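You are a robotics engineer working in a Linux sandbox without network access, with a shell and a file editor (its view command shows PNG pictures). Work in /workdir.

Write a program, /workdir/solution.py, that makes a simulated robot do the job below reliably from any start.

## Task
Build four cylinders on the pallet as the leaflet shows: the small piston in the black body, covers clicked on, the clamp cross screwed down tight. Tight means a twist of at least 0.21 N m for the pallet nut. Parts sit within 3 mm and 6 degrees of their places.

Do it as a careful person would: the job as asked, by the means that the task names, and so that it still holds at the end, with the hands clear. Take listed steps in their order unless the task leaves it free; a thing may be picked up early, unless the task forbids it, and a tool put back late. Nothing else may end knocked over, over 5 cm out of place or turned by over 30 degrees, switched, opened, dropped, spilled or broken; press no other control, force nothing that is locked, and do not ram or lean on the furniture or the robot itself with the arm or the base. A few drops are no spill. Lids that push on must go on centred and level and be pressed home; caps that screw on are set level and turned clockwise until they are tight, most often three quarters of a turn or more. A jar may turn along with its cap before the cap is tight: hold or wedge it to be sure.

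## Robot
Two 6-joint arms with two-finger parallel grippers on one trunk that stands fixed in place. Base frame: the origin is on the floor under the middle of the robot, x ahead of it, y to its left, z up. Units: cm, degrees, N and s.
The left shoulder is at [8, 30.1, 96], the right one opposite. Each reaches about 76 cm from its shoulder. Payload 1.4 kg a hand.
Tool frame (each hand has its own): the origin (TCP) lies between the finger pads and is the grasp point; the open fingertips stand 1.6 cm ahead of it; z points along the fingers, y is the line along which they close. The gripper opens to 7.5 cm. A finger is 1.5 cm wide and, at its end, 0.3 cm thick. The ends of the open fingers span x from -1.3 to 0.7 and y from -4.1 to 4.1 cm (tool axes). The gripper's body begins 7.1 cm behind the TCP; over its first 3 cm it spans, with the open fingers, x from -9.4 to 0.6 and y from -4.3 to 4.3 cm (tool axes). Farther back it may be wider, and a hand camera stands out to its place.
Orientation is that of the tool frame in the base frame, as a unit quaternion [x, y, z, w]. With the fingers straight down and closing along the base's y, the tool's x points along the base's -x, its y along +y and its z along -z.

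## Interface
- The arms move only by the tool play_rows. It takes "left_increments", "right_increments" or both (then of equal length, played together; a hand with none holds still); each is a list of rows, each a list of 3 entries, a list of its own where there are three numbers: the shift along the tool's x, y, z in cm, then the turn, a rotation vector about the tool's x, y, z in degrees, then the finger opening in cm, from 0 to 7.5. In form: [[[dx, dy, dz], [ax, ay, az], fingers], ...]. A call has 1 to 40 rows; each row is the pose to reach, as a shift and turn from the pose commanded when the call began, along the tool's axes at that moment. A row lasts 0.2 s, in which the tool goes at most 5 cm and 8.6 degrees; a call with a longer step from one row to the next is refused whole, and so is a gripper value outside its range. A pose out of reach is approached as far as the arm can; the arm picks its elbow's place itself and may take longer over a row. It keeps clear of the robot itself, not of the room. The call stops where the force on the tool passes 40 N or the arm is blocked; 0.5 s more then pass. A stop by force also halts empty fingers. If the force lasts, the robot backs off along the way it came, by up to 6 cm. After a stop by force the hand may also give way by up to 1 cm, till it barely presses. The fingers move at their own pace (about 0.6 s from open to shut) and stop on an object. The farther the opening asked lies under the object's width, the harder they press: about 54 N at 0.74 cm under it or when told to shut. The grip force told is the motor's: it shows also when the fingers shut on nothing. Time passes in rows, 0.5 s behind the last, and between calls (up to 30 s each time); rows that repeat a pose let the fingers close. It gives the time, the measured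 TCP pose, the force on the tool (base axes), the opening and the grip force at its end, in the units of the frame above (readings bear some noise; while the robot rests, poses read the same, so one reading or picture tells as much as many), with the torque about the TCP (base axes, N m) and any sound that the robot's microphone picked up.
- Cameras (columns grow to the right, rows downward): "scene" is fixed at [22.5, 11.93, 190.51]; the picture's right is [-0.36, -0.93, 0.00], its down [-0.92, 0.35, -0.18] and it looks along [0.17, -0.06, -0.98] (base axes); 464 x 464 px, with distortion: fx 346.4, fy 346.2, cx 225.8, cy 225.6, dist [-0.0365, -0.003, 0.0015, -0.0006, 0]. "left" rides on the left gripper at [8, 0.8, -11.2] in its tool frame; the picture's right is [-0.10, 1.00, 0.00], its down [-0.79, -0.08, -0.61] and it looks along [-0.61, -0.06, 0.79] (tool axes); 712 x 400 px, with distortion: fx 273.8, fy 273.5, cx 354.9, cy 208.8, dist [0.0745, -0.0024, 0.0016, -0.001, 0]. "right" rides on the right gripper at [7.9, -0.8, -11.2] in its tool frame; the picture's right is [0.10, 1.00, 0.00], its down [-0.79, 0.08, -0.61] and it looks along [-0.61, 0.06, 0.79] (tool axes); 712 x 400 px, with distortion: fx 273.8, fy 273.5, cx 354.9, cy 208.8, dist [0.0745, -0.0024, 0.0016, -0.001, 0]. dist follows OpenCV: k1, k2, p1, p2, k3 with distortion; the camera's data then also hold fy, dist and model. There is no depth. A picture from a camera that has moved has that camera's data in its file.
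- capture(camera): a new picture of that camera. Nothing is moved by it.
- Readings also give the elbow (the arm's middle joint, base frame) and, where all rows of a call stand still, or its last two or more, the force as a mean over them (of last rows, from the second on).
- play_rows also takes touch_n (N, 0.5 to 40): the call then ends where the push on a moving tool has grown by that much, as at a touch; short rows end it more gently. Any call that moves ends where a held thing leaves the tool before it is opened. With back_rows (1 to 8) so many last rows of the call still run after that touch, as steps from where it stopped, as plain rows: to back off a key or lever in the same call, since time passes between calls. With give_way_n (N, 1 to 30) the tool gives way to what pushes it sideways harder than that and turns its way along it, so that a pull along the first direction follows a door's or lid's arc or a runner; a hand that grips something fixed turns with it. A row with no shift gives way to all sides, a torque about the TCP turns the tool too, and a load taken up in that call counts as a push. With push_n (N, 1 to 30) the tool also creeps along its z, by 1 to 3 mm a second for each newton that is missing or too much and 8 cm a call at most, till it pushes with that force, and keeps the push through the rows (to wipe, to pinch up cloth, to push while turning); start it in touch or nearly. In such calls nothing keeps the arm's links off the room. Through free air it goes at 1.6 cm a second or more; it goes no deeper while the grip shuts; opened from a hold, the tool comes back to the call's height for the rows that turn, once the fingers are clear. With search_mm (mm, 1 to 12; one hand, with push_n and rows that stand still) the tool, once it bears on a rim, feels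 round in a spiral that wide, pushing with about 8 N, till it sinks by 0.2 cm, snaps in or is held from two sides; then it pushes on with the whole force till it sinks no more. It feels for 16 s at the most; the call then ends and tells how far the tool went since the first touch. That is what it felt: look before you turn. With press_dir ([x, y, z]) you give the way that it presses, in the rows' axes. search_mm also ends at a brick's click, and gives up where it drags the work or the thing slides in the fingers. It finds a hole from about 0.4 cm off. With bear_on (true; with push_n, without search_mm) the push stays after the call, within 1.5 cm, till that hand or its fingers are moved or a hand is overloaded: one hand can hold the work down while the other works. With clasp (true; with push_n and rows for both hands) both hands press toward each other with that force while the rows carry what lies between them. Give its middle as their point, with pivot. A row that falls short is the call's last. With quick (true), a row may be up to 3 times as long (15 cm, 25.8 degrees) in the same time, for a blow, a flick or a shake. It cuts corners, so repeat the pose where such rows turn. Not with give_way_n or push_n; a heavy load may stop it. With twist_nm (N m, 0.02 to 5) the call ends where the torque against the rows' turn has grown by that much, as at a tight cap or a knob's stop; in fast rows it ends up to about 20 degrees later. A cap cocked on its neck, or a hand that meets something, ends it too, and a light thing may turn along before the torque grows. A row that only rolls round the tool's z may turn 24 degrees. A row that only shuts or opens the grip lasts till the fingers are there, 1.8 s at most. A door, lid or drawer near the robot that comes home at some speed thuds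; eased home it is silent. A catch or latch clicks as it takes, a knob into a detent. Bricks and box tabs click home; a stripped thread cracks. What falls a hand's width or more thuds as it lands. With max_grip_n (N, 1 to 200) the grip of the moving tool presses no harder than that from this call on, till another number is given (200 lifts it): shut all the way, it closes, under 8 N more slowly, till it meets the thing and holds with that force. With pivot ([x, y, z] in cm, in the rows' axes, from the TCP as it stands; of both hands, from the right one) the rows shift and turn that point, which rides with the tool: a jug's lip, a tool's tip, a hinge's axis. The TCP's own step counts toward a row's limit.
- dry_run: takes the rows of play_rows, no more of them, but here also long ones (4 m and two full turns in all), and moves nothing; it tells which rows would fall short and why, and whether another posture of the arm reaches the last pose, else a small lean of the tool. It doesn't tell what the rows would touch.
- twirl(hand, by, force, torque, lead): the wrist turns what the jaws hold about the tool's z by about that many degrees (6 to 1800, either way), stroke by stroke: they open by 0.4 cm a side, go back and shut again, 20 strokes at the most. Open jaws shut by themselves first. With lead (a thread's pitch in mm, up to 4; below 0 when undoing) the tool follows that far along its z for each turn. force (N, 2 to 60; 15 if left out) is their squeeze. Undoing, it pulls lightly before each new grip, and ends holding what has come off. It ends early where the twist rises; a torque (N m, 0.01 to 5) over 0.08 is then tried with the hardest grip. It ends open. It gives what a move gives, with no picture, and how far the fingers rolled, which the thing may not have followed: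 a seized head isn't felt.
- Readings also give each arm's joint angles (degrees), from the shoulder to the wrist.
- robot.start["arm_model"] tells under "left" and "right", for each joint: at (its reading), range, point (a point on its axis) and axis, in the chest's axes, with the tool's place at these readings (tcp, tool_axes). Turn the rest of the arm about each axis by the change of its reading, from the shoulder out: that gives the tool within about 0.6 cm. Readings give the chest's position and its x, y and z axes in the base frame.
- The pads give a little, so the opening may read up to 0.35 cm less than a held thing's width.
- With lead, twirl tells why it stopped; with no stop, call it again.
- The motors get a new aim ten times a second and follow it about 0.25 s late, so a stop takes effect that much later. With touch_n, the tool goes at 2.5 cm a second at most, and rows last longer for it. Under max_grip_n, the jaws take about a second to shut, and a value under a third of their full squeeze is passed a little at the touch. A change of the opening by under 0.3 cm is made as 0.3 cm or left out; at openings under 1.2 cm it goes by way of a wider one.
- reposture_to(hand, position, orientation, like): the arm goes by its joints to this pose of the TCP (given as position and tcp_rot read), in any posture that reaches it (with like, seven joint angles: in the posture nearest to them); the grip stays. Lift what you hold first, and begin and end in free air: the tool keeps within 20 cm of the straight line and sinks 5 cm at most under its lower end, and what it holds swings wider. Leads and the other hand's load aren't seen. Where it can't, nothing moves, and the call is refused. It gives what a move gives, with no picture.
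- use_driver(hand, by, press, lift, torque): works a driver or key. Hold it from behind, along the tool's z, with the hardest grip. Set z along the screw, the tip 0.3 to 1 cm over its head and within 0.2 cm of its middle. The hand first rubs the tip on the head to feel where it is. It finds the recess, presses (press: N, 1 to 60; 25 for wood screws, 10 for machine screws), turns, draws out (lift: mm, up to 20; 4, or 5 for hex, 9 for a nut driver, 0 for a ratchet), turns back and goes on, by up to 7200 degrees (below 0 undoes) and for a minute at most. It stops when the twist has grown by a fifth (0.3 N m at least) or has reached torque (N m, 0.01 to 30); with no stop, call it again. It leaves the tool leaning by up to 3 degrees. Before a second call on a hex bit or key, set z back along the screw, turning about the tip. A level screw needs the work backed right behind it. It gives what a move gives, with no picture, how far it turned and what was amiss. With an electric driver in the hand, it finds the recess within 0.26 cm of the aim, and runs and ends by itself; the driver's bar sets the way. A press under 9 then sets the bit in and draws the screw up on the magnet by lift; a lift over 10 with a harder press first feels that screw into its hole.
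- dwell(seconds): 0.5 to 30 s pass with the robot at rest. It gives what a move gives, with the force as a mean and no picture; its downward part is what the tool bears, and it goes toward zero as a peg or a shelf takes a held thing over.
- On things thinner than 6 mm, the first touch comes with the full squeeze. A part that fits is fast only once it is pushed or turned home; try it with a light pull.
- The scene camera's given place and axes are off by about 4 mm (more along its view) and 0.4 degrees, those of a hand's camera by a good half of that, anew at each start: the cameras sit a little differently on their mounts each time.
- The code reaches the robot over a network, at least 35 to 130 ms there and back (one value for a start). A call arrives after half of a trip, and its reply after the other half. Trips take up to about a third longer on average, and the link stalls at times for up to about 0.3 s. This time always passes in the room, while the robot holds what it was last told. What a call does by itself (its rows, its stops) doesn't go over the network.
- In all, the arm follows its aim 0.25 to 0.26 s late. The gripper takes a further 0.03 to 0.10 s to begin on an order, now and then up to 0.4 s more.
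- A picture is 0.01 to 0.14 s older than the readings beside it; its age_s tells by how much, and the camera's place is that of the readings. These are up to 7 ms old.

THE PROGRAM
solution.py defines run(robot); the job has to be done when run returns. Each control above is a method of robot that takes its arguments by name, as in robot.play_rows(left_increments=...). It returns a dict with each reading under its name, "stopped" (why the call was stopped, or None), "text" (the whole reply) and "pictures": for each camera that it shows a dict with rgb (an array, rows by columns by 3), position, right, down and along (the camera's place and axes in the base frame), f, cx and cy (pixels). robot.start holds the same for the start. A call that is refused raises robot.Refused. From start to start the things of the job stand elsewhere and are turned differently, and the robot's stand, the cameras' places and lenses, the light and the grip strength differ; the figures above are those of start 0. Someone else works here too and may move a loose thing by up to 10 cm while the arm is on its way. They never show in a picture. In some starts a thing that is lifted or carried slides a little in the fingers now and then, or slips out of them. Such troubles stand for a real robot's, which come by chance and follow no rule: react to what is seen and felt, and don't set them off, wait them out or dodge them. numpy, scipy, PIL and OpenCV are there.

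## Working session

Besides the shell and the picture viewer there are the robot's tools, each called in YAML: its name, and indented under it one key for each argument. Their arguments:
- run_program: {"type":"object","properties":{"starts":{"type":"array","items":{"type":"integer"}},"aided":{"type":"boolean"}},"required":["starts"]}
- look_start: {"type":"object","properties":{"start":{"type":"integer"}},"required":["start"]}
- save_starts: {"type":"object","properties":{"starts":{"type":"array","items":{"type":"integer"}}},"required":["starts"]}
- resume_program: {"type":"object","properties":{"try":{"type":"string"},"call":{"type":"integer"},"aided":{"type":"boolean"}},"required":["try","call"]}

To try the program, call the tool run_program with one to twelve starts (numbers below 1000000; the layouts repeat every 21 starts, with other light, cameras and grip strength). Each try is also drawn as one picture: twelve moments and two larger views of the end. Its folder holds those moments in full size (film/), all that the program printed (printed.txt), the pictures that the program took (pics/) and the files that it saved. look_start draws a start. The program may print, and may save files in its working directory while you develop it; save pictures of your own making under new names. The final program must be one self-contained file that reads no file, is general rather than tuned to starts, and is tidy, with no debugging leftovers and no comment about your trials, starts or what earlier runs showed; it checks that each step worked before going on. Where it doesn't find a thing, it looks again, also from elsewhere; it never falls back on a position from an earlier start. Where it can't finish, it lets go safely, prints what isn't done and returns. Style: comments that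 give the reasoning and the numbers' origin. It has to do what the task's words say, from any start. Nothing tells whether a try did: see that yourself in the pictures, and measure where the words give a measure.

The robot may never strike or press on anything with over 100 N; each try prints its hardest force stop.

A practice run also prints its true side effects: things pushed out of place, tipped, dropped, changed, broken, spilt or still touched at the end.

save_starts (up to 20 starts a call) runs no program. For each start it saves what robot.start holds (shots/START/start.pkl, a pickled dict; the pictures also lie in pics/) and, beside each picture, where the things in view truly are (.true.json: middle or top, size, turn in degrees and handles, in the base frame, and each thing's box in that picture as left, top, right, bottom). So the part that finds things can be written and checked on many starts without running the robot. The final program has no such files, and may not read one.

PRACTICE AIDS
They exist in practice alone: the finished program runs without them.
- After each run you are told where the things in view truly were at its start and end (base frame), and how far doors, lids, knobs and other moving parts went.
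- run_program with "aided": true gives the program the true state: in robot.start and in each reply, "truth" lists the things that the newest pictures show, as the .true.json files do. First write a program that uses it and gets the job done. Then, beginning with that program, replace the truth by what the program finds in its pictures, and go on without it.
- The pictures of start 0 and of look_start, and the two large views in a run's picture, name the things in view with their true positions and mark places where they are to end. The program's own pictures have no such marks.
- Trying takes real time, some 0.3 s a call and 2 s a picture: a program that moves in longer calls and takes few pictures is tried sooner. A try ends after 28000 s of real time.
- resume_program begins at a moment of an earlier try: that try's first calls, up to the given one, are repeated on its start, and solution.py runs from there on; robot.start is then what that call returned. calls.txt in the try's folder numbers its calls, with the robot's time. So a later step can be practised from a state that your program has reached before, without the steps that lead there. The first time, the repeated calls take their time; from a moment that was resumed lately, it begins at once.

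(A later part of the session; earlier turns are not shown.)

```bash
cd /workdir; cat src/s75_plan.py
```

```text
# ---------------------------------------------------------------- planning the grips
# Straight down, the arms reach only 49 cm, so most grips are tilted.  A part stays upright only if it is put down
# with the tilt that it was taken with.  Where no tilt suits both ends, it is put down in between and taken anew.

TILTS = np.r_[np.arange(0.0, 50, 5), np.arange(50, 69, 2)]
YAWS = np.arange(-180.0, 180, 5)
GRIP_AXES = np.array([[orient(yaw, tilt) for yaw in YAWS] for tilt in TILTS])
# To stand a fallen part up, the fingers may point back as well; beyond 50 degrees the gripper's body meets the bench.
SWINGS = np.arange(-50.0, 66, 5)
SWING_AXES = np.array([[orient(yaw, tilt) for yaw in YAWS] for tilt in SWINGS])
# One more putting down and taking up costs as much as a grip with no room to spare.
HOP_COST = 6.0
# How much wider than a part the fingers stand when they come down on it, let it go, and swing back round the nut.
TAKE_GAP, LEAVE_GAP, SWING_GAP = 1.8, 1.0, 2.2
# A part comes to rest this far over its seat before it is lined up.
HOVER = 1.9


def tip_pose(place, axes, over=FINGER_CORNER):
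    """The tool's poses, for the given axes, that have the lowest finger corner as high as place and a point over it."""
    out = np.zeros(axes.shape[:-2] + (4, 4))
    out[..., :3, :3], out[..., 3, 3] = axes, 1
    out[..., :2, 3] = place[:2] - (axes @ over)[..., :2]
    out[..., 2, 3] = place[2] - (axes @ FINGER_CORNER)[..., 2]
    return out


class Grip:
    """How a part lies between the fingers.  What is too far away for a firm grip is pinched near its top, where the
    camera clears the bench at a steeper tilt.  The straight arm (51.5 cm) may then fall short by what the fingertips
    still catch, and by the 0.4 cm to which its reach is known."""

    def __init__(self, kind, far=False):
        self.height, self.point = kind.finger_heights[far], PAD + UP * 0.35 * far
        self.opening = kind.width + TAKE_GAP
        self.stretch = 52.45 + 0.15 * kind.width if far else 50.7

    def pose(self, at, axes):
        """The tool's poses that hold a part at this pose; the axes are those for a part that stands upright."""
        return pose(at[:3, 3], leaning(at)) @ tip_pose(UP * self.height, axes, self.point)


class Pinch:
    """A grip from above on a round part that lies anyhow.  The fingertips go no more than depth under its axis."""

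    def __init__(self, kind, gap, depth, lower):
        self.kind, self.opening, self.depth = kind, kind.width + gap, depth
        self.height = np.mean(kind.finger_heights) - 0.35 - lower
        self.waist = UP * (self.height + 0.7)

    @staticmethod
    def over(place, floor, axes):
        """The tool's poses that have the pads' middle at the place, or as near as the fingertips can come to the floor."""
        out = tip_pose(place, axes, PAD)
        tips = np.minimum(axes @ FINGER_CORNER, axes @ FAR_CORNER)[..., 2]
        out[..., 2, 3] = np.maximum(place[2] - (axes @ PAD)[..., 2], floor + 0.15 - tips)
        return out

    def pose(self, at, axes):
        """The same for a part at this pose, with the axes turned so that the fingers close square to it."""
        y = unit(axes[..., 1] - (axes[..., 1] @ at[:3, 2])[..., None] * at[:3, 2])
        x = unit(np.cross(y, axes[..., 2]))
        place = carry(at, self.waist)
        return self.over(place, max(self.kind.lowest(at), TABLE_Z, place[2] - self.depth - 0.15), np.stack([x, y, np.cross(x, y)], -1))


class Hop:
    """One carrying of a part: the arm, its grip, the tool's axes where it takes the part, and the part's pose at the end."""

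    def __init__(self, cost, thing, arm, grip, axes, goal, last):
        self.cost, self.thing, self.arm, self.grip, self.axes, self.goal, self.last = cost, thing, arm, grip, axes, goal, last


def cheapest(hops):
    return min((hop for hop in hops if hop and np.isfinite(hop.cost)), key=lambda hop: hop.cost, default=None)


def pose_costs(arm, poses, room, opening, rise, askew=0.0, stretch_liked=48.0, stretch_most=50.7):
    """What the poses for all tilts and yaws cost at one place, from which the hand also has to rise; infinite where
    they can't be taken.  The yaw liked best is askew from the arm's own bearing."""
    stretch, spare = arm.strain(poses)
    above = arm.strain(poses + pose(UP * rise) - np.eye(4))[0]
    can = (stretch < stretch_most) & (above < stretch_most + 0.5) & (spare > 4)
    gap = np.zeros(can.shape)
    gap[can] = room.clearance(poses[can], hand_points(opening, arm.eye.mount))
    out = poses[0, :, :3, 3].mean(0) - root_of(arm.side)
    off = wrap(YAWS - np.degrees(np.arctan2(out[1], out[0])) - askew)
    tilt = np.degrees(np.arctan2(-poses[..., 2, 0], -poses[..., 2, 2]))
    cost = (((tilt - 22) / 25) ** 2 + (off / 70) ** 2 + (np.maximum(stretch - stretch_liked, 0) / 2) ** 2
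            + (np.maximum(1.5 - gap, 0) / 0.5) ** 2 + (np.maximum(14 - spare, 0) / 10) ** 2)
    return np.where(can & (gap > 0.3), cost, np.inf)


def join(take, leave):
    """For each turn of the part (in steps of YAWS from 0): the cost of the best pair of grips, its tilt and first yaw."""
    count = len(YAWS)
    later = (np.arange(count)[:, None] + np.arange(count)) % count
    both = (take[:, None, :] + leave[:, later]).transpose(1, 0, 2).reshape(count, -1)
    return both.min(1), *np.unravel_index(both.argmin(1), take.shape)


def free_turns(kind, needed):
    """For each turn as in join: nothing where it is the needed one, and else an infinite cost."""
    return np.where(abs(wrap(YAWS + 180 - needed, kind.period)) <= 2.5, 0, np.inf) if kind.period else np.zeros(len(YAWS))


class Planner:
    def __init__(self, world, arms):
        self.world, self.arms = world, arms

    def room(self, without=(), axis=None):
        """The room between the standing things.  What stands on the given axis belongs between the fingers."""
        columns = np.concatenate([columns_of(t) for t in self.world.standing() if t not in without])
        return Room(columns if axis is None else columns[norm(columns[:, :2] - axis[:2], axis=1) > 0.4])

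    def room_round(self, thing, without=()):
        """The room for the hand that takes the thing."""
        own = columns_of(thing)
        own = own[np.resize(norm(thing.kind.columns[:, :2], axis=1) > 0.4, len(own))]
        return Room(np.concatenate([own] + [columns_of(t) for t in self.world.standing() if t is not thing and t not in without]))

    def final_room(self):
        """The room beside the finished work."""
        base = self.world.all_of(BASE)[0]
        stacks = carry(base.at, [(x, y, 6.8) for (x, y), _ in NESTS])
        return Room(np.r_[columns_of(base), columns_of(Thing(PALLET, moved(base.at, UP * BASE_TOP), None)), np.c_[stacks, [2.0] * 4]])

    def costs(self, kind, at, room, gap=TAKE_GAP, rise=4.5, askew=0, far=False):
        """For each arm, what its grips on a part at this pose cost."""
        grip = Grip(kind, far)
        poses = grip.pose(at, GRIP_AXES)
        return {arm: pose_costs(arm, poses, room, kind.width + gap, rise, askew, stretch_most=grip.stretch) for arm in self.arms}

    def least_cost(self, kind, at, room, far=False):
        return min(costs.min() for costs in self.costs(kind, at, room, far=far).values())

    def spots(self, thing, room, liked, apart=5.0, count=6):
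        """A few free places on the bench near the liked one, each with the cost of the turns (as in join): infinite where
        the thing doesn't fit."""
        world, kind = self.world, thing.kind
        # What the thing covers now is bench too.
        covered = [norm(world.cells - c[:2], axis=-1) < c[3] + 2.0 for c in columns_of(thing)]
        bare = cv2.morphologyEx((world.bare | np.any(covered, 0)).astype(np.uint8), cv2.MORPH_CLOSE, np.ones((3, 3)))
        inside = cv2.distanceTransform(np.pad(bare, 1), cv2.DIST_L2, 5)[1:-1, 1:-1]
        places = world.cells[world.safe & (inside > (6.5 if kind is PALLET else kind.radius + 1.5))]
        points = load_points(kind, np.eye(4)) * [1, 1, 0, 0] + [0, 0, 0.05, 0]
        yaws = yaw_of(thing.at) + YAWS + 180 if kind.period else np.zeros(1)
        places = places[np.argsort(norm(places - liked, axis=1))]
        found = []
        while len(places) and len(found) < count:
            poses = np.array([upright(*places[0], TABLE_Z, yaw) for yaw in yaws])
            cells = np.rint(np.array([carry(at, points[:, :3])[:, :2] for at in poses]) - world.cells[0, 0]).astype(int)
            cells = cells.clip(0, np.array(bare.shape) - 1)
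            fits = (room.clearance(poses, points) > (1.0 if kind.period else 2.2)) & bare[cells[..., 0], cells[..., 1]].all(1)
            if fits.any():
                found.append((pose(poses[0, :3, 3]), np.where(np.broadcast_to(fits, YAWS.shape), 0, np.inf)))
            places = places[norm(places - places[0], axis=1) > (apart if fits.any() else 1.5)]
        return found

    def hop(self, thing, takes, leaves, rest, goal, last=False, far=False):
        """The cheapest hop to the goal's place, where rest is the cost from each turn on."""
        hops, grip = [], Grip(thing.kind, far)
        for arm in self.arms:
            cost, tilt, yaw = join(takes[arm], leaves[arm])
            k = (cost + rest).argmin()
            hops.append(Hop((cost + rest)[k], thing, arm, grip, GRIP_AXES[tilt[k], yaw[k]],
                            upright(*goal[:3, 3], yaw_of(leaning(thing.at).T @ thing.at[:3, :3]) + YAWS[k] + 180), last))
        return cheapest(hops)

    def plan(self, thing, goal, rise, relay, askew):
        """The first hop of the cheapest way to bring the thing to its goal pose, or None."""
        kind, count = thing.kind, len(YAWS)
        right_turn = free_turns(kind, yaw_of(goal) - yaw_of(thing.at))
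        takes = self.costs(kind, thing.at, self.room_round(thing), askew=askew)
        leaves = self.costs(kind, goal, self.room([thing], goal[:3, 3]), LEAVE_GAP, rise, askew)
        hops = [self.hop(thing, takes, leaves, right_turn, goal, True)]
        if relay and not (hops[0] and hops[0].cost < HOP_COST + 2):
            room = self.room([thing])
            # The nearer the middle between the arms, the more grips there are; the pallet mostly needs room to turn.
            spots = self.spots(thing, room, [44.0, 30.0] if kind is PALLET else [38.0, np.clip(thing.at[1, 3], -8, 8)])
            grips = [self.costs(kind, at, room, askew=askew) for at, _ in spots]
            later = (np.arange(count)[:, None] + np.arange(count)) % count

            def onward(a, b, rest):
                """The cost from each turn at a, by one more hop to b, where rest is the cost from each turn on."""
                return HOP_COST + (np.min([join(a[arm], b[arm])[0] for arm in self.arms], 0) + rest[later]).min(1)

            rests = [fits + onward(a, leaves, right_turn) for a, (_, fits) in zip(grips, spots)]
            for _ in range(2 if kind.period else 1):
                rests = [fits + np.min([rest] + [onward(a, b, r) for b, r in zip(grips, rests)], 0)
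                         for a, (_, fits), rest in zip(grips, spots, rests)]
            hops += [self.hop(thing, takes, grip, rest, at) for (at, _), grip, rest in zip(spots, grips, rests)]
        return cheapest(hops)

    def aside(self, thing, keep_off=None):
        """A hop, by whatever grip, to a place on the bench from which the thing can be taken at any time, or None.
        With keep_off, that place is out of the way of a hand that takes this other thing."""
        kind, here, room, final = thing.kind, self.room_round(thing), self.room([thing]), self.final_room()
        root = min((root_of(arm.side)[:2] for arm in self.arms), key=lambda root: norm(thing.at[:2, 3] - root))
        out = thing.at[:2, 3] - root
        spots = [(at, fits + self.least_cost(kind, at, final)) for at, fits in self.spots(thing, room, root + unit(out) * min(norm(out), 54), 4.0, 16)
                 if norm((at - thing.at)[:2, 3]) > 3 and (not keep_off or norm((at - keep_off.at)[:2, 3]) > 20)]
        for far in (False, True):
            takes = self.costs(kind, thing.at, here, far=far)
            if any(np.isfinite(costs).any() for costs in takes.values()):
                hop = cheapest(self.hop(thing, takes, self.costs(kind, at, room, far=far), rest, at, far=far) for at, rest in spots)
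                if hop:
                    return hop
        return None

    def make_way(self, thing):
        """A hop that brings the thing nearer, or else one that takes a loose part out of the way to it."""
        hop = self.aside(thing)
        near = sorted((t for t in self.world.standing() if not t.placed and 0 < norm((t.at - thing.at)[:2, 3]) < 20),
                      key=lambda t: -norm((t.at - thing.at)[:2, 3]))
        for far in () if hop else (False, True):
            def reached(without):
                return np.isfinite(self.least_cost(thing.kind, thing.at, self.room_round(thing, without), far))

            if reached(near):
                for other in list(near):
                    near = near if not reached(set(near) - {other}) else [t for t in near if t is not other]
                return cheapest(self.aside(other, thing) for other in near)
        return hop

    def stand_up(self, thing):
        """A hop toward standing a fallen round part up.  Where it lies close by something, the fingers open less, go less
        deep, or take a piston's rod nearer the head."""
        lowers = (0, 1.0, 1.8) if thing.kind in PISTONS else (0,)
        hops = (cheapest(self.turn_over(thing, Pinch(thing.kind, gap, depth, lower)) for lower in lowers)
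                for gap, depth in ((TAKE_GAP, 2.0), (TAKE_GAP / 3, 2.0), (TAKE_GAP / 3, 0.3)))
        return next(filter(None, hops), None)

    def turn_over(self, thing, grip):
        """The hop that swings the hand about the line on which its fingers close, till the part stands.  Where no swing is
        long enough, the part is laid on its side nearer the robot, for the next one."""
        kind, axis = thing.kind, thing.at[:3, 2]
        here, room, opening = self.room_round(thing), self.room([thing]), grip.opening
        poses = grip.pose(thing.at, SWING_AXES)
        # The fingers have to close across the part's axis, and not on a wider piece of it.
        shut = hand_points(kind.width + 0.3, self.arms[0].eye.mount) * [1, 1, 1, 0] + [0, 0, 0, 1]
        x, y, z, _ = np.einsum("tyij,pj->ityp", inv(thing.at) @ poses, shut)
        met = np.any([(np.hypot(x, y) < r + 0.1) & (-0.2 < z) & (z < top + 0.2) for _, _, r, top in kind.columns], (0, -1))
        square = (abs(SWING_AXES[..., 1] @ axis) < 0.045) & ~met
        # The lean that is left, for each first tilt, first yaw and last tilt.
        ahead = np.degrees(np.arctan2(np.c_[np.cos(np.radians(YAWS)), np.sin(np.radians(YAWS))] @ axis[:2], axis[2]))
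        left = abs(wrap(ahead[:, None] + SWINGS[:, None, None] - SWINGS))
        on_side = pose(axes=turn([0, 95, 0]))
        endings = ((grip.waist[2], np.where(left <= kind.rights, 8 * (left / kind.rights) ** 2, np.inf)),
                   (-kind.lowest(on_side @ pose(-grip.waist)), np.where(abs(left - 95) <= 8, 5 * HOP_COST, np.inf)))
        hops = []
        for arm in self.arms:
            takes = np.where(square, pose_costs(arm, poses, here, opening, 4.5), np.inf)
            for spot, _ in self.spots(thing, room, [37.0, 22.0 * arm.side], 7.0, 4) if np.isfinite(takes).any() else ():
                for height, rest in endings:
                    ends = Pinch.over(spot[:3, 3] + UP * height, TABLE_Z, SWING_AXES)
                    leaves = pose_costs(arm, ends, room, opening, 4.5)
                    cost = takes[..., None] + leaves.min(1) + rest
                    tilt, yaw, last = np.unravel_index(cost.argmin(), cost.shape)
                    end = ends[last, leaves[last].argmin()]
                    goal = end @ inv(poses[tilt, yaw]) @ thing.at
                    low = min(kind.lowest(goal), carry(end, [FINGER_CORNER, FAR_CORNER])[:, 2].min() - 0.1)
                    hops.append(Hop(cost.min(), thing, arm, grip, SWING_AXES[tilt, yaw], moved(goal, UP * (TABLE_Z - low)), False))
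        return cheapest(hops)

    def press_posture(self, place, opening, liked):
        """The arm and the tool's axes for pressing down at a place, or None.  The soft wrist gives way least where it
        stands over the fingertips, as it does at a tilt of 12 degrees."""
        poses = tip_pose(place, GRIP_AXES)
        costs = np.array([pose_costs(arm, poses, self.room(axis=place), opening, HOVER) + (arm is not liked) for arm in self.arms])
        costs += ((TILTS[:, None] - 12) / 8) ** 2
        which, tilt, yaw = np.unravel_index(costs.argmin(), costs.shape)
        return (self.arms[which], GRIP_AXES[tilt, yaw]) if np.isfinite(costs.min()) else None

    def view_posture(self, place, askew, liked):
        """The arm and the tool's pose that have a place 7 cm ahead of the open fingertips, or None."""
        poses, room = tip_pose(place + UP * 6.5, GRIP_AXES, UP * 8.5), self.room()
        costs = np.array([pose_costs(arm, poses, room, 7.5, 0, askew) + 2 * (arm is not liked) for arm in self.arms])
        which, tilt, yaw = np.unravel_index(costs.argmin(), costs.shape)
        return (self.arms[which], poses[tilt, yaw]) if np.isfinite(costs.min()) else None

    def strokes(self, place):
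        """The arm, the tilt and the last and first yaw of the strokes that turn the nut: up to 120 degrees long, and well
        short of the arm's full stretch, where a small turn of the hand makes the elbow swing."""
        options = []
        for arm in self.arms:
            costs = pose_costs(arm, Grip(NUT).pose(pose(place), GRIP_AXES), self.room(axis=place), NUT.width + SWING_GAP, 3.0, 0, 46.5)
            for count in (25, 21, 17, 13, 9, 5):
                worst = np.lib.stride_tricks.sliding_window_view(costs, count, axis=1).max(-1)
                row, column = np.unravel_index(worst.argmin(), worst.shape)
                options.append((worst.min() + 50 / count, arm, TILTS[row], YAWS[column], YAWS[column + count - 1]))
        cost, *best = min(options, key=lambda option: option[0])
        if not np.isfinite(cost):
            raise Hopeless("there is no room to turn the nut")
        return best
```

```bash
cd /workdir; sed -n 1,320p src/s80_job.py
```

```text
# ---------------------------------------------------------------- the job


def note(*words):
    pass


class Seat:
    """Where a part belongs: over a point of another thing.  Heights are those of its underside in that thing's frame:
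    at home, where it first meets something on the way down, and where the fingers let it go.  From up to slack above
    that, it falls or is pressed the rest of the way."""

    def __init__(self, kind, parent, spot, home, entry, release=None, slack=0.3):
        self.kind, self.parent, self.spot, self.slack = kind, parent, spot, slack
        self.home, self.entry, self.release = home, entry, home if release is None else release
        self.thing = None

    def at(self, height):
        return self.parent.at @ pose((*self.spot, height))

    def landings(self):
        """The poses in which a part may end that falls straight onto the seat.  A piston may lodge aslant in the bore's mouth."""
        aslant = [self.at(2.1) @ pose(axes=turn(UP * yaw) @ turn([0, 45, 0])) @ pose((-0.4, 0, -0.2)) for yaw in range(0, 360, 24)]
        return [self.at(height) for height in {self.home, self.release}] + aslant * (self.kind in PISTONS)

    def holds(self, at):
        """Whether a part at this pose has found the way in, so that pressing would bring it home."""
        askew = abs(wrap(yaw_of(at) - yaw_of(self.parent.at), self.kind.period)) if self.kind.period else 0
        return norm((at - self.at(0))[:2, 3]) < 0.4 and at[2, 3] < self.at(self.entry)[2, 3] + 0.2 and lean_of(at) < 20 and askew < 5


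class Job:
    # Where each hand looks from: the bearing (outward) and distance from its arm's root, the height, the yaw off that
    # bearing and the tilt.  The first views show the base plate, and the postures differ enough to tell the errors.
    OUTLOOKS = ((-25, 47, 92, -25, 15), (-38, 41, 95, 0, 5), (-48, 32, 95, 25, -8), (-12, 27, 95, 0, -12),
                (22, 33, 95, 10, 0), (3, 45, 95, 0, 12))
    PARK = (25, 30, 97, 0, 0)

    def __init__(self, robot):
        self.world = World()
        self.arms = [Arm(robot, self.world, name) for name in ("left", "right")]
        self.planner = Planner(self.world, self.arms)
        self.parked, self.helped = set(), []
        self.to_do = ["the pallet on the pins", "the bodies in their rings", "the pistons", "the springs", "the covers clicked on",
                      "the clamp cross", "the nut screwed tight"]

    @staticmethod
    def outlook(arm, bearing, distance, height, yaw, tilt):
        place = root_of(arm.side) * [1, 1, 0] + turn(UP * arm.side * bearing)[:, 0] * distance + UP * height
        return pose(place, orient(arm.side * (bearing + yaw), tilt))

    def park(self, arm):
        if arm not in self.parked:
            arm.travel(self.outlook(arm, *self.PARK), self.planner.room())
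            self.parked.add(arm)

    def travel(self, arm, goal, opening=None):
        """Only one arm works at a time; the other waits at its own side."""
        self.park(self.arms[arm is self.arms[0]])
        self.parked.discard(arm)
        arm.travel(goal, self.planner.room(), opening)

    def working(self):
        return min(self.arms, key=lambda arm: arm in self.parked)

    def survey(self):
        """Finds each camera's place on its hand, the base plate, the arms' errors and the parts."""
        world = self.world
        # The hands start high above the bench, but one may be in the other's way.
        for arm in self.arms:
            arm.play(line(arm.aim, self.outlook(arm, *self.PARK), 4.6))
        for askew in (0, -12, 12):
            shots = [(arm.eye, *shot) for arm in self.arms for shot in self.sweep(arm, askew)]
            # All else is measured against the base plate, so a picture that shows it comes first.
            for k, shot in enumerate(shots):
                for base in world.discover(world.open_view(*shot), [BASE])[:1]:
                    base.placed, votes = True, 0
                    for view in (world.open_view(*shot) for shot in shots[k:] + shots[:k]):
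                        world.learn(view)
                        votes += world.judge_pins(view, base) if base in view.poses and view.shows(base) else 0
                        new = world.discover(view, KINDS[1:])
                        note("new", votes, [(t.kind.name, t.at[:2, 3]) for t in new])
                    base.at = base.at @ upright(0, 0, 0, 0 if votes > 0 else 180)
                    world.mark_safe()
                    note("counts", [(k.name, len(self.world.all_of(k))) for k in KINDS if len(self.world.all_of(k)) != k.count])
                    return
        raise Hopeless("the base plate isn't to be seen")

    def sweep(self, arm, askew):
        """One hand's round of pictures, each with its reading.  They also tell where its camera sits."""
        shots = []
        for bearing, *rest in self.OUTLOOKS:
            rows = line(arm.aim, self.outlook(arm, bearing + askew, *rest), 4.6)
            arm.play(rows + rows[-1:])
            shots.append(arm.picture())
        arm.play(line(arm.aim, self.outlook(arm, *self.PARK), 4.6))
        self.parked.add(arm)
        arm.eye.mount, share = fit_mount([Picture(data) for data, _ in shots], arm.eye.given_mount, arm.width)
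        note("mount", step_of(arm.eye.given_mount @ inv(arm.eye.mount)), share)
        return shots

    def look(self, arm, scatter=None):
        """A picture from where the hand is.  What isn't where it was, or is still missing, is looked for in it."""
        view = arm.look(scatter)
        kinds = [kind for kind in KINDS if sum(not t.misses for t in self.world.all_of(kind)) < kind.count and kind not in self.world.dropped]
        if kinds:
            new = self.world.discover(view, kinds)
            note("looked for", [k.name for k in kinds], "new", [(t.kind.name, t.at[:2, 3]) for t in new])
        return view

    def look_at(self, place, yaw=0, scatter=None):
        """A picture of a place on the bench, taken from 15 cm before it by the nearer arm."""
        arm = min(self.arms, key=lambda arm: norm((place[:2] - root_of(arm.side)[:2])) - 6 * (arm not in self.parked))
        out = place[:2] - root_of(arm.side)[:2]
        bearing = np.degrees(np.arctan2(out[1], out[0]))
        distance = np.clip(norm(out) - 8, 26, 58)
        # The camera, 8 cm behind and 11 cm above the tool, looks 38 degrees farther ahead than the fingers point.
        tilt = np.clip(np.degrees(np.arctan2(norm(out) - distance + 8, 25)) - 30 + np.clip(distance - 42, 0, 20), -15, 30)
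        at = self.outlook(arm, arm.side * bearing, distance, 89, 0, tilt)
        spin = upright(*place[:2], 0, yaw) @ inv(upright(*place[:2], 0))
        self.travel(arm, arm.within_reach(spin @ at), 7.5)
        return self.look(arm, scatter)

    def peer(self, place, yaw):
        """A picture of a place from 21 cm, where there is room for that."""
        posture = self.planner.view_posture(place, yaw, self.working())
        if not posture:
            return self.look_at(place, yaw)
        self.travel(*posture, 7.5)
        return self.look(posture[0])

    def free(self, kind):
        return [t for t in self.world.all_of(kind) if not (t.placed or t.misses)]

    def outposts(self, kind, count):
        """Places and yaws to look for a part: from three sides round where the last ones have gone from, then all over the bench."""
        near = [place + by for place in self.world.gone.get(kind, [])[-count:] for by in ((0, 0), (-7, 7), (-7, -7), (8, 0))]
        bench = [np.array([x, y], float) for y in (52, 32, 12, -8, -28, -48) for x in (30, 48, 66)]
        return [(place, yaw) for places in (near, bench) for yaw in (0, 35, -35) for place in places]

    def spot_fallen(self, view, kind, place, checked, seats=()):
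        """The part that this view shows lying about, or None.  One outline suits many poses, so three more views decide."""
        world = self.world
        first = world.loose_search(view, kind)
        for _ in range(3):
            at = world.discover_fallen([first], kind, place, 18, seats, checked=checked)
            if at is None:
                return None
            note("FALLEN?", kind.name, at[:3, 3], "lean %.0f" % lean_of(at))
            spot = carry(at, UP * kind.height / 2)
            searches = [world.loose_search((self.look_at if kind.period else self.peer)(spot, yaw), kind) for yaw in (40, 0, -40)]
            at = world.discover_fallen(searches, kind, spot[:2], 5, seats, [at])
            if len(self.free(kind)) + sum(t.placed for t in world.all_of(kind)) >= kind.count:
                return None
            if at is not None:
                note("FALLEN", kind.name, at[:3, 3], "lean %.0f" % lean_of(at))
                thing = world.add(kind, at)
                if kind.fallen(at):
                    world.lay(thing, at, (0.15, 0.15, 0.15, 3, 3, 3))
                else:
                    world.put(thing, pose((*at[:2, 3], TABLE_Z), at[:3, :3]), 0.2)
                return thing
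            checked.append(spot[:2])
        return None

    def trace(self, seat=None):
        """Looks where the parts that have just fallen are.  Returns the one that has fallen into the seat, or None."""
        world, lucky = self.world, None
        while world.dropped:
            kind, checked = world.dropped[-1], []
            seats = seat.landings() if seat and seat.kind is kind else []
            found = (self.spot_fallen(self.look_at(place, yaw), kind, place, checked, seats) for place, yaw in self.outposts(kind, 1))
            thing = next(filter(None, found), None)
            if thing and seats and seat.holds(thing.at):
                world.put(thing, thing.at, 0.1)
                thing.placed, lucky = True, thing
            world.dropped.pop()
        return lucky

    def find(self, kind):
        """Looks for a free part, standing or fallen."""
        for thing in [t for t in self.world.all_of(kind) if t.misses]:
            self.world.gone.setdefault(kind, []).append(thing.at[:2, 3])
        checked = []
        for place, yaw in self.outposts(kind, 2):
            view = self.look_at(place, yaw)
            if self.free(kind) or self.spot_fallen(view, kind, place, checked) or self.free(kind):
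                return
        raise Hopeless(f"no {kind.name} is to be seen")

    def make_way(self, things, most):
        """The cheapest hop that makes one of these parts easier to take, or None.  Each gets so many such hops at most."""
        hops = {self.planner.make_way(thing): thing for thing in things if self.helped.count(thing) < most}
        hop = cheapest(hops)
        if hop:
            self.helped.append(hops[hop])
        return hop

    def choose(self, seat, askew):
        """The first hop for the free part of the right kind that is easiest to bring.  A fallen one comes first, since it
        may lie in the way."""
        kind, planner = seat.kind, self.planner
        if not self.free(kind):
            self.find(kind)
        goal, rise = seat.at(seat.release), seat.entry - seat.release + HOVER
        for fallen in (True, False):
            things = [thing for thing in self.free(kind) if kind.fallen(thing.at) == fallen]
            steady = [thing for thing in things if lean_of(thing.at) < 35]
            hop = cheapest(planner.plan(thing, goal, rise, False, askew) for thing in steady)
            if not (hop and hop.cost < HOP_COST + 2):
                hop = (cheapest(planner.plan(thing, goal, rise, True, askew) for thing in steady)
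                       or cheapest(planner.stand_up(thing) for thing in things if fallen and not kind.period)
                       or self.make_way(steady, 4))
            if hop:
                return hop
        raise Hopeless(f"no {kind.name} is within reach")

    def take(self, hop):
        """Takes the part up.  Returns False where it or its neighbours weren't where they had been seen."""
        thing, arm, kind, eye = hop.thing, hop.arm, hop.thing.kind, hop.arm.eye
        note("HOP", thing.kind.name, thing.at[:2, 3], arm.name, "cost %.1f" % hop.cost, "tilt %.0f" % (180 - lean_of(hop.axes)), "yaw %.0f" % (yaw_of(hop.axes) % 360 - 180), type(hop.grip).__name__, "lean %.0f to %.0f" % (lean_of(thing.at), lean_of(hop.goal)), hop.goal[:3, 3], hop.last)
        planned = thing.at

        def grip():
            return arm.within_reach(hop.grip.pose(thing.at, hop.axes), 51.55)

        def as_planned(view):
            gap = self.planner.room_round(thing).clearance(grip(), hand_points(arm.width, eye.mount))
            note("gap", gap, "miss", (arm.tool() - grip())[:3, 3])
            return (view.shows(thing) and thing in self.world.things and thing.kind is kind and gap > 0.1
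                    and norm((thing.at - planned)[:2, 3]) < 1.5 and norm(turn_of(inv(planned) @ thing.at)) < 20)

        def lies_otherwise(view):
            across, along = coils(view.picture, inv(view.camera()) @ thing.at, view.hand())
            note("coils", across / along)
            return across < 1.1 * along

        self.world.stir(thing, 0.1)
        self.travel(arm, arm.within_reach(moved(grip(), UP * max(4.5, kind.height - hop.grip.height + 1.5))), hop.grip.opening)
        if not as_planned(self.look(arm)):
            return False
        if arm.go(moved(grip(), UP * 0.5), 1.2):
            raise Trouble(f"the hand met something over the {kind.name}")
        arm.settle(grip(), 0.08, 0.08)
        view = self.look(arm)
        if not as_planned(view):
            return False
        wrong = kind is SPRING and lies_otherwise(view)
        if not wrong:
            arm.settle(grip(), 0.1, 0.1)
            arm.grip(0)
        if wrong or not -0.5 < arm.width - kind.width < 0.2:
            arm.grip(hop.grip.opening)
            self.world.drop(thing)
            return False
        # The fingers centre the part between them.
        hold = inv(arm.tool()) @ thing.at
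        axis_at_pads = carry(hold, UP * (hop.grip.height + 0.7))
        note("taken", kind.name, "width", arm.width, "off", axis_at_pads)
        eye.load, eye.girth = thing, kind.width
        eye.taken = eye.hold = moved(hold, (0, -axis_at_pads[1], 0))
        arm.go(moved(arm.tool(), UP * 1.2), 0.6, learn=0)
        self.look(arm)
        return True

    def insert(self, arm, seat, yaw):
        """Lowers the part in the fingers onto its seat, turned to about that yaw."""
        eye, kind = arm.eye, seat.kind
        outward = unit((seat.at(0)[:3, 3] - root_of(arm.side)) * [1, 1, 0])

        def aim(height):
            at = seat.at(height)
            return upright(*at[:3, 3] + offset, yaw + (wrap(yaw_of(at) - yaw, kind.period) if kind.period else 0)) @ inv(eye.hold)

        # On a rim the soft arm slides outward sooner than inward, so the first aim lies a little short.
        offset = -0.05 * outward
        self.travel(arm, arm.within_reach(aim(seat.entry + HOVER)))
        for along, across in ((-0.05, 0), (-0.05, 0), (-0.25, 0), (0.15, 0), (-0.05, 0.22), (-0.05, -0.22)):
            offset = along * outward + across * np.cross(UP, outward)
            self.line_up(arm, lambda above: aim(seat.entry + above))
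            first = max(seat.entry - 0.6, seat.release)
            if self.lower(arm, aim, first, min(seat.slack, 0.3)):
                # From here on the part is guided.  Pulling it up again could lift what it sits in.
                if first > seat.release:
                    self.lower(arm, aim, seat.release, seat.slack)
                return
            arm.go(arm.within_reach(aim(seat.entry + HOVER + 0.3)), 0.8, learn=0)
        raise Trouble(f"the {kind.name} doesn't go in")

    def line_up(self, arm, aim):
        """Comes down in steps to just over the seat, each step making up for what the last one missed.  Friction holds
        the joints back by the same amount only while they keep their direction, so a miss at the end means a new run."""
        for last_run in (False, False, True):
            self.look(arm)
            arm.go(aim(1.35), 0.5)
            arm.go(aim(0.9), 0.5)
            self.look(arm)
            arm.go(aim(0.55), 0.5, 0.7)
            arm.go(aim(0.22), 0.5, 0.6)
            miss = (arm.tool() - aim(0.22))[:3, 3]
            note("m4", miss)
            if norm(miss[:2]) < 0.13 or last_run:
                return
            arm.go(arm.within_reach(aim(HOVER + 0.3)), 0.8, learn=0)

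    def lower(self, arm, aim, goal, slack):
        """Goes down till the part is within slack of the goal's height.  Returns False if it stays held up."""
        def above():
            return (arm.tool() - aim(goal))[2, 3]

        for attempt in range(3):
            if attempt == 2:
                # It may have slid down in the fingers, and be lower than it is thought to be.
                self.look(arm)
            if attempt and above() > slack:
                note("wiggle", above())
                arm.wiggle(aim(goal + above()))
            stopped = arm.go(aim(goal - 0.05), 0.35, learn=0)
            note("down to", goal, (arm.tool() - aim(goal))[:3, 3])
            if stopped or above() < slack:
```

```bash
cd /workdir; sed -n 321,640p src/s80_job.py; cat dev_tail.py
```

```text
                return not stopped
        return False

    def let_go(self, arm):
        thing = arm.eye.load
        self.world.put(thing, arm.tool() @ arm.eye.hold, 0.1)
        arm.eye.load = None
        arm.grip(thing.kind.width + LEAVE_GAP)

    def press(self, thing, forces):
        """Presses on the part's top with both fingertips, harder and harder till it snaps.  Returns False if it can't."""
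        opening, top = thing.kind.press
        posture = self.planner.press_posture(thing.at[:3, 3] + UP * top, opening, self.working())
        if not posture:
            return False
        arm, axes = posture
        snaps = arm.snaps

        def aim(above):
            return tip_pose(thing.at[:3, 3] + UP * (top + above), axes)

        note("PRESS", thing.kind.name, arm.name, "tilt %.0f" % (180 - lean_of(aim(0))))
        self.travel(arm, arm.within_reach(aim(HOVER + 0.6)), opening)
        self.look(arm, {thing: UNSEATED})
        for above in (1.4, 0.8, 0.3):
            arm.go(aim(above), 0.5)
        arm.wiggle(aim(0))
        rest = arm.aim
        for force in forces:
            stopped = arm.play(line(arm.aim, arm.pressing(aim(-0.1), force), 0.9, 2.5))
            note("pressed", force, (arm.tool() - aim(0))[:3, 3])
            if arm.snaps > snaps or stopped:
                break
        if not arm.halted:
            arm.play(line(arm.aim, rest, 1.5))
        arm.rise(3.0)
        return True

    def snaps(self):
        return sum(arm.snaps for arm in self.arms)

    def seen_at(self, thing, seat):
        """The part's pose as the hand over it sees it, or else from two other sides; None if it isn't there.  Of a spring
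        only the top shows, and the rod leaves it no other place than its seat."""
        for yaw in (None, 30, -30):
            view = self.look_at(thing.at[:2, 3], yaw, {thing: UNSEATED}) if yaw else self.look(self.working(), {thing: UNSEATED})
            if thing.kind is SPRING:
                share, count, _ = self.world.confirm(view, SPRING, seat.at(seat.home), [thing])
                note("spring", share, count)
                if share >= least_share(SPRING) and count >= 3:
                    return seat.at(seat.home)
            elif thing in view.poses and view.shows(thing):
                return view.poses[thing]
        return None

    def seated(self, thing, seat, snaps):
        """Looks whether the part that was let go sits at home, and presses it down while it doesn't."""
        kind = thing.kind
        for attempt in range(4):
            at = self.seen_at(thing, seat)
            if at is None:
                note("NOT SEEN", kind.name)
                self.world.drop(thing)
                return False
            off = (at - seat.at(seat.home))[:3, 3]
            note("stands", kind.name, off, "lean %.1f" % lean_of(at))
            clicked = kind is not COVER or self.snaps() > snaps or attempt and off[2] < 0.1
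            # The task allows 0.3 cm and 6 degrees; a picture tells them to 0.1 cm and a degree.
            if clicked and norm(off[:2]) < 0.25 and off[2] < 0.2 and lean_of(at) < 4:
                thing.at[2, 3] = seat.at(seat.home)[2, 3]
                return True
            if kind is NUT:
                raise Trouble(f"the nut sticks {off[2]:.1f} cm above the clamp cross")
            thing.at[2, 3] = max(at[2, 3], seat.at(seat.home)[2, 3])
            # Covers snap at 15 to 25 N; whatever else hangs needs only a nudge.
            if attempt == 3 or not seat.holds(at) or not self.press(thing, (12, 16, 20, 24, 28) if kind is COVER else (4 + 3 * attempt,)):
                break
            if self.snaps() > snaps:
                thing.at[2, 3] = seat.at(seat.home)[2, 3]
        self.world.lay(thing, at)
        thing.placed = False
        return False

    def start_thread(self, arm):
        """Turns the nut up to 60 degrees in the grip that brought it, so that it can be let go."""
        arcs = [arm.tool() @ arm.eye.hold @ upright(0, 0, -0.15, -by) @ inv(arm.eye.hold) for by in np.arange(7.5, 61, 7.5)]
        stretch, spare = arm.strain(np.array(arcs))
        count = max(1, np.cumprod((stretch < 50.5) & (spare > 3)).sum())
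        arm.play([arm.trimmed(arm.errors.read(arm.within_reach(at))) for at in arcs[:count]], twist_nm=0.15)

    def screw_down(self, nut, seat):
        """Turns the nut clockwise about the post, stroke by stroke, till it is tight."""
        arm, tilt, end, start = self.planner.strokes(seat.at(seat.home)[:3, 3])

        def yaw_now():
            return wrap(yaw_of(arm.tool()) + 180)

        def at(yaw, up=0.0):
            return Grip(NUT).pose(pose((*seat.at(0)[:2, 3], nut.at[2, 3] + up)), orient(yaw, tilt))

        def arc(yaws, up=0.0):
            return [arm.trimmed(arm.errors.read(at(yaw, up))) for yaw in yaws]

        def steps(to, step):
            return np.linspace(yaw_now(), to, int(abs(to - yaw_now()) / step) + 2)[1:]

        note("strokes", arm.name, tilt, start, end)
        self.travel(arm, arm.within_reach(at(start, 3.0)), NUT.width + SWING_GAP)
        self.look(arm, {nut: UNSEATED})
        arm.go(at(start, 0.4), 0.8)
        idle, twists, turned = [], [], 0.0
        # The thread is 0.75 cm long at a pitch of 0.125 cm: six turns.
        while turned < 9 * 360:
            view = self.look(arm, {nut: UNSEATED})
            nut.at[2, 3] = view.poses.get(nut, nut.at)[2, 3]
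            note("STROKE", "turned %.0f" % turned, "height %.2f" % (nut.at - seat.parent.at)[2, 3], idle[-1:])
            arm.settle(at(start), 0.12, 0.2, 3)
            arm.grip(0)
            if not -0.5 < arm.width - NUT.width < 0.2:
                raise Trouble("the fingers missed the nut")
            # The twist grows by 0.017 N m a degree once the nut bears, so the last bit is felt in small steps.
            if twists or arm.play(arc(steps(end, 7.5), -0.15), twist_nm=0.15):
                for _ in range(40):
                    if yaw_now() < end + 3 or np.mean(([0, 0] + twists)[-2:]) > TIGHT:
                        break
                    arm.play(arc([yaw_now() - 4 - 6 * max(twists[-1:] + [0])]))
                    twists.append(arm.torque[2] - np.median(idle or [0.05]))
                    note("twist", yaw_now(), twists[-1])
            else:
                idle.append(arm.torque[2])
            stroke, tight = start - yaw_now(), np.mean(([0, 0] + twists)[-2:]) > TIGHT
            if twists:
                arm.play([arm.reading])
                twists = twists if twists[-1] > 0.1 else []
            arm.grip(NUT.width + SWING_GAP)
            turned += stroke
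            nut.at[2, 3] = max(nut.at[2, 3] - 0.125 * stroke / 360, seat.at(seat.home)[2, 3])
            if tight:
                arm.rise(3.5)
                return
            arm.play(arc(np.r_[steps(start - 6, 8.0), start - 2, start, start]))
        raise Trouble("the nut doesn't get tight")

    def deliver(self, hop, seat):
        """Carries the part in the fingers to its seat and lets it go there."""
        thing, arm = hop.thing, hop.arm
        try:
            self.insert(arm, seat, yaw_of(hop.goal))
            if thing.kind is NUT:
                self.start_thread(arm)
        except Dropped:
            # If it was already on its way into the seat, it has most likely fallen in.
            off = (arm.tool() @ arm.eye.hold - seat.at(seat.entry))[:3, 3]
            if norm(off[:2]) > 0.3 or off[2] > 0:
                raise
        self.let_go(arm)
        thing.placed = True
        self.world.stir(seat.parent, 0.03)
        if thing.kind not in (COVER, NUT):
            thing.at[2, 3] = seat.at(seat.home)[2, 3]
        arm.rise(3.5)

    def put_down(self, arm, at):
        """Leaves the part in the fingers at this pose.  One that leans will settle, and has to be looked for again."""
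        thing = arm.eye.load

        def aim(above):
            return arm.within_reach(moved(at @ inv(arm.eye.hold), UP * above), 51.55)

        self.travel(arm, arm.within_reach(aim(HOVER)))
        self.look(arm)
        arm.go(aim(1.0), 0.5)
        arm.go(aim(0.4), 0.5, 0.7)
        if not self.lower(arm, aim, 0, 0.4):
            raise Trouble(f"something is under the {thing.kind.name}")
        self.let_go(arm)
        thing.at[2, 3] = at[2, 3]
        if thing.kind.fallen(at):
            self.world.drop(thing)
        arm.rise(3.5)
        self.look(arm)

    def recover(self, arm, origin):
        """Gets the hand empty after a trouble: a part that it still holds goes back where it came from."""
        eye = arm.eye
        for _ in range(3):
            thing = eye.load
            try:
                if thing and arm.width < 0.4:
                    note("DROPPED", thing.kind.name, (arm.tool() @ eye.hold)[:3, 3])
                    thing.at, eye.load = arm.tool() @ eye.hold, None
                    self.world.drop(thing)
                elif thing and arm.width < eye.girth - 0.6:
                    # The pallet has slid so far that the fingers have caught its post by the thin end.
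                    note("THREAD", arm.width)
                    eye.girth = arm.width
                    eye.taken = eye.hold = eye.hold @ pose(-UP * (SHOULDER + 0.7 - carry(inv(eye.hold), PAD)[2]))
                if eye.load:
                    arm.rise(3.0)
                    self.look(arm)
                    self.put_down(arm, origin)
                return
            except Trouble as trouble:
                note("RECOVER", trouble)
        if eye.load:
            # As a last resort it is set down on whatever is under it.
            thing = eye.load
            arm.go(moved(arm.tool(), UP * (TABLE_Z - thing.kind.lowest(arm.tool() @ eye.hold))), 0.5, touch_n=6)
            self.let_go(arm)
            self.world.drop(thing)

    def carry_out(self, hop, seat=None):
        """One hop.  Whatever goes wrong in it, the hand is empty afterwards."""
        try:
            if self.take(hop):
                self.deliver(hop, seat) if hop.last else self.put_down(hop.arm, hop.goal)
        except Trouble:
            self.recover(self.working(), hop.thing.at)
            raise

    def bring(self, seat):
        """Brings a part to its seat.  After a failure, grips from another side are liked best."""
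        thing, failures, snaps = None, 0, self.snaps()
        for _ in range(24):
            try:
                thing = self.trace(seat) or thing
                if not (thing in self.world.things and thing.placed):
                    hop = self.choose(seat, (0, 30, -30)[failures % 3])
                    thing = hop.thing
                    self.carry_out(hop, seat)
                if thing.placed and seat.kind is NUT:
                    self.screw_down(thing, seat)
                if thing.placed and self.seated(thing, seat, snaps):
                    seat.thing = thing
                    return
            except Trouble as trouble:
                note("FAILURE", trouble)
                failures += 1
                if failures == 8 or isinstance(trouble, Hopeless):
                    raise
                self.draw_back()
        raise Trouble(f"the {seat.kind.name} doesn't stay in its place")

    def draw_back(self):
        """Opens the empty hand a little and lifts it off whatever it has met."""
        arm = self.working()
        if arm not in self.parked and arm.tool()[2, 3] < TABLE_Z + 12:
            arm.grip(arm.width + 0.6)
            arm.rise(3.0)

    def draw_in(self):
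        """Brings those parts nearer that the growing work could put out of reach."""
        for _ in range(8):
            try:
                self.trace()
                room = self.planner.final_room()
                hop = self.make_way([t for kind in KINDS[2:] for t in self.free(kind)
                                     if not kind.fallen(t.at) and self.planner.least_cost(kind, t.at, room) > HOP_COST], 2)
                if not hop:
                    return
                self.carry_out(hop)
            except Trouble as trouble:
                note("FAILURE", trouble)
                self.draw_back()

    def fill(self, seats):
        """The far seats come first, so that the hand needn't reach over what it has just placed."""
        self.draw_in()
        for seat in sorted(seats, key=lambda seat: -seat.at(0)[0, 3]):
            self.bring(seat)
        del self.to_do[0]
        return [seat.thing for seat in seats]

    def build(self):
        middle, rod_top = (0, 0), BORE_FLOOR + LARGE_PISTON.height
        [pallet] = self.fill([Seat(PALLET, self.world.all_of(BASE)[0], middle, BASE_TOP, 2.51)])
        bodies = self.fill([Seat(BODIES[stuff], pallet, spot, DECK, 1.56) for spot, stuff in NESTS])
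        self.fill([Seat(SMALL_PISTON if body.kind is BODIES[BLACK] else LARGE_PISTON, body, middle, BORE_FLOOR, 2.8, slack=0.8) for body in bodies])
        self.fill([Seat(SPRING, body, middle, BORE_FLOOR + HEAD_TOP, rod_top, BODY_TOP) for body in bodies])
        self.fill([Seat(COVER, body, middle, BODY_TOP - PLUG, rod_top, BODY_TOP - 0.15) for body in bodies])
        self.fill([Seat(CROSS, pallet, middle, 4.9, POST_TOP)])
        self.fill([Seat(NUT, pallet, middle, 7.12, POST_TOP, 7.8, 0.2)])

    def retire(self):
        """Takes the hands away from the work, empty, whatever has happened before."""
        for arm in sorted(self.arms, key=lambda arm: arm in self.parked):
            try:
                if arm.eye.load:
                    self.recover(arm, arm.eye.load.at)
                self.draw_back()
                self.park(arm)
            except Trouble as trouble:
                print(f"The {arm.name} hand isn't back at its side, since {trouble}.")


# How far a part that was just let go may be from where it should be: cm and degrees.
UNSEATED = np.array([0.05, 0.05, 0.3, 1.5, 1.5, 0.3])
TIGHT = 0.36


def run(robot):
    job = Job(robot)
    try:
        job.survey()
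        job.build()
        print("The four cylinders are built and clamped.")
    except Exception as trouble:
        print(f"Stopped, since {trouble}.  Not done: {', '.join(job.to_do)}.")
        note("TROUBLE", trouble, "" if isinstance(trouble, Trouble) else __import__("traceback").format_exc())
    job.retire()


# ================================================================ development harness (not part of the final program)
import pickle as _pickle, time as _time, traceback as _tb, os as _os, sys as _sys
np.set_printoptions(suppress=True, linewidth=200, precision=2)
cv2.setNumThreads(1)
class _Rec:
    def __init__(s, robot):
        s.r, s.start, s.Refused, s.n, s.t = robot, robot.start, robot.Refused, 0, 0.0
        s.f = open('rec.pkl', 'wb'); s.put('start', {}, robot.start)
    def put(s, name, kw, rep):
        out = dict(rep)
        out['pictures'] = {c: {**p, 'rgb': cv2.imencode('.png', p['rgb'], [cv2.IMWRITE_PNG_COMPRESSION, 1])[1]} for c, p in rep.get('pictures', {}).items()}
        _pickle.dump((name, kw, out), s.f); s.f.flush()
    def __getattr__(s, name):
        def call(**kw):
            s.n += 1
            try: rep = getattr(s.r, name)(**kw)
            except s.Refused as e:
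                s.put(name, kw, {'refused': str(e)}); raise
            s.t = rep.get('t', s.t); s.put(name, kw, rep); return rep
        return call
_R = [None]; _LOG = [None]
def note(*a):
    print('[%d %.0f]' % (_R[0].n, _R[0].t), *a, file=_LOG[0] or _sys.stdout, flush=True)
_play = Arm.play
def _p(self, readings, opening=None, **o):
    try: r = _play(self, readings, opening, **o); return r
    finally:
        extra = [l for l in self.text.split('\n') if not l.startswith(('left_', 'right_', 't:', 'chest', 'left joints', 'right joints'))]
        note('   ', self.name[0], len(readings), 'rows', (self.tool()[:3, 3]), 'lag', (self.aim - self.reading)[:3, 3], 'F', self.force, 'T', self.torque, 'w', self.width, o or '', extra or '')
Arm.play = _p
_learn = World.learn
def _l(self, view, scatter=None):
    before = view.camera() @ inv(view.eye.mount); _learn(self, view, scatter); after = view.camera() @ inv(view.eye.mount)
    note('    look', 'shift', (after - before)[:3, 3], turn_of(after @ inv(before)), ' '.join('%s%s:%.2f/%d' % ('*' if t is view.eye.load else '', t.kind.name.replace(' ', '')[:6], view.shares[t], view.counts[t]) for t in view.shares if t and view.counts[t] >= 3))
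    im = (255 * (view.picture.raw / 255.) ** 0.75).astype(np.uint8)
    im = cv2.resize(im, None, fx=2, fy=2, interpolation=cv2.INTER_CUBIC)
    for f in (getattr(view, 'fit', None), getattr(view, 'load_fit', None)):
      if f is not None and f.edges is not None:
        e = f.edges; st = np.array(f.poses)[e.owner]; X = np.einsum('kij,kj->ki', st[:, :3, :3], e.own) + st[:, :3, 3]
        for uv, ok in zip(view.picture.project(X), f.found):
            cv2.circle(im, tuple(np.rint(((uv + 0.5) * 2 - 0.5) * 8).astype(int).tolist()), 6, (0, 255, 0) if ok else (255, 0, 255), -1, cv2.LINE_AA, 3)
    _os.makedirs('look', exist_ok=True); cv2.imwrite('look/%04d.jpg' % _R[0].n, im[::-1, ::-1, ::-1], [cv2.IMWRITE_JPEG_QUALITY, 85])
World.learn = _l
_KN = {k.name: k for k in KINDS}
def _dump(job):
    w = job.world
    _os.makedirs('state', exist_ok=True)
    _pickle.dump(dict(things=[{**vars(t), 'kind': t.kind.name} for t in w.things], doubt=w.doubt, bare=w.bare, safe=w.safe, parked=[a in job.parked for a in job.arms],
        arms=[dict(aim=a.aim, opening=a.opening, mount=a.eye.mount, given=a.eye.given_mount, gain=a.eye.gain, values=a.errors.values, posture=a.errors.posture) for a in job.arms]),
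        open('state/%d.pkl' % _R[0].n, 'wb'))
def _restore(robot, path):
    S = _pickle.load(open(path, 'rb')); start = robot.start
    robot.start = {**robot.dwell(seconds=0.5), 'pictures': {c: robot.capture(camera=c)['pictures'][c] for c in ('left', 'right')}}
    job = Job(robot); w = job.world; w.doubt, w.bare = S['doubt'], S['bare']
    for d in S['things']:
        t = Thing(_KN[d['kind']], d['at'], d['slot']); vars(t).update({**d, 'kind': t.kind}); w.things.append(t)
    w.mark_safe(); w.safe = S.get('safe', w.safe)
    for a, d, p in zip(job.arms, S['arms'], S['parked']):
        a.aim, a.opening, a.eye.mount, a.eye.given_mount, a.eye.gain, a.errors.values, a.errors.posture = [d[k] for k in 'aim opening mount given gain values posture'.split()]
        a.eye.opening = a.width
        if p: job.parked.add(a)
    return job
_bring = Job.bring
def _b(self, seat):
    for t in self.world.all_of(seat.kind):
        if t.placed and norm((t.at - seat.at(0))[:2, 3]) < 1.5 and getattr(self, 'resumed', 0): seat.thing = t; return
    self.resumed = 0; _dump(self); return _bring(self, seat)
Job.bring = _b
def _finish(job):
    try: job.build(); print('done')
    except Trouble as t: print('not done', t); note('TROUBLE', t)
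    job.retire()
if 'RESUME' in globals():
    def run(robot):
        job = _restore(robot, RESUME); job.resumed = 1
        job.survey = lambda: None
        if 'after' in globals(): after(job)
        else: _finish(job)
_run = run
def run(robot):
    _R[0] = robot if getattr(type(robot), 'replay', 0) is True else _Rec(robot)
    _LOG[0] = open('log.txt', 'w'); t0 = _time.time()
    try: _run(_R[0])
    except Exception: note(_tb.format_exc()); print("\n".join(l[:150] for l in _tb.format_exc().split("\n") if "^^" not in l)[-500:])
    print('real %.0f cpu %.0f' % (_time.time() - t0, _time.process_time()))
```

```bash
cd /workdir; cat dev.py | head -40; cd tmp; timeout 300 python fl.py && ls -la ../pics | tail -5
```

```text
import json,glob,pickle,cv2
import numpy as np
from scipy.spatial.transform import Rotation as Rot
def load(i): return pickle.load(open(f'/workdir/shots/{i}/start.pkl','rb'))
def truth(i): return json.load(open(f'/workdir/shots/{i}/pics/000_scene.true.json'))['things']
def KD(p): return np.array([[p['f'],0,p['cx']],[0,p['fy'],p['cy']],[0,0,1.]]),np.array(p['dist'],float)
def camR(p): return np.array([p['right'],p['down'],p['along']],float).T
def proj(p,X):
    K,D=KD(p); Xc=(np.atleast_2d(X)-np.array(p['position']))@camR(p)
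    return cv2.projectPoints(Xc.astype(float),np.zeros(3),np.zeros(3),K,D)[0][:,0]
def ray(p,uv):
    K,D=KD(p); n=cv2.undistortPoints(np.array(uv,float).reshape(-1,1,2),K,D)[:,0]
    return np.c_[n,np.ones(len(n))]@camR(p).T
def onz(p,uv,z):
    d=ray(p,uv); o=np.array(p['position']); return o+d*((z-o[2])/d[:,2])[:,None]
def topview(p,z=74,x0=15,x1=100,y0=-60,y1=75,s=6):
    xs=np.arange(x1,x0,-1/s); ys=np.arange(y1,y0,-1/s)
    X,Y=np.meshgrid(xs,ys,indexing='ij')
    uv=proj(p,np.c_[X.ravel(),Y.ravel(),np.full(X.size,z)]).reshape(*X.shape,2).astype(np.float32)
    return cv2.remap(p['rgb'],uv[...,0],uv[...,1],cv2.INTER_CUBIC)
def pics(run):
    L=pickle.load(open(glob.glob(f'/workdir/runs/{run:03d}_*')[0]+'/log.pkl','rb'))
    return {e[1]:e[3] for e in L if e[0]=='pic'},L
def montage(ims,cols=2,name='/workdir/tmp/a.png',labels=None,flip=True,scale=1):
    ims=[np.ascontiguousarray(i[::-1,::-1] if flip else i) for i in ims]
    if scale!=1: ims=[cv2.resize(i,None,fx=scale,fy=scale,interpolation=cv2.INTER_CUBIC) for i in ims]
    H=max(i.shape[0] for i in ims); W=max(i.shape[1] for i in ims)
    ims=[np.pad(i,((0,H-i.shape[0]),(0,W-i.shape[1]),(0,0))) for i in ims]
    if labels:
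        for i,l in zip(ims,labels): cv2.putText(i,str(l),(4,16),0,0.55,(255,255,0),1,cv2.LINE_AA)
    while len(ims)%cols: ims.append(np.zeros_like(ims[0]))
    cv2.imwrite(name,np.vstack([np.hstack(ims[i:i+cols]) for i in range(0,len(ims),cols)])[:,:,::-1])
def circ(c,r,n=48):
    a=np.linspace(0,2*np.pi,n,endpoint=False); return np.array(c)+np.c_[r*np.cos(a),r*np.sin(a),0*a]
def overlay(p,T):
    im=p['rgb'].copy()
    for t in T:
        c=t['centre']; 
        if ((np.array(c)-p['position'])@p['along'])<3: continue
        if t['name'] in('cylinder pallet','clamp cross'):
total 8
drwxr-xr-x  2 agent agent 4096 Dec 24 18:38 .
drwxr-xr-x 10 agent agent 4096 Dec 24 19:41 ..
```

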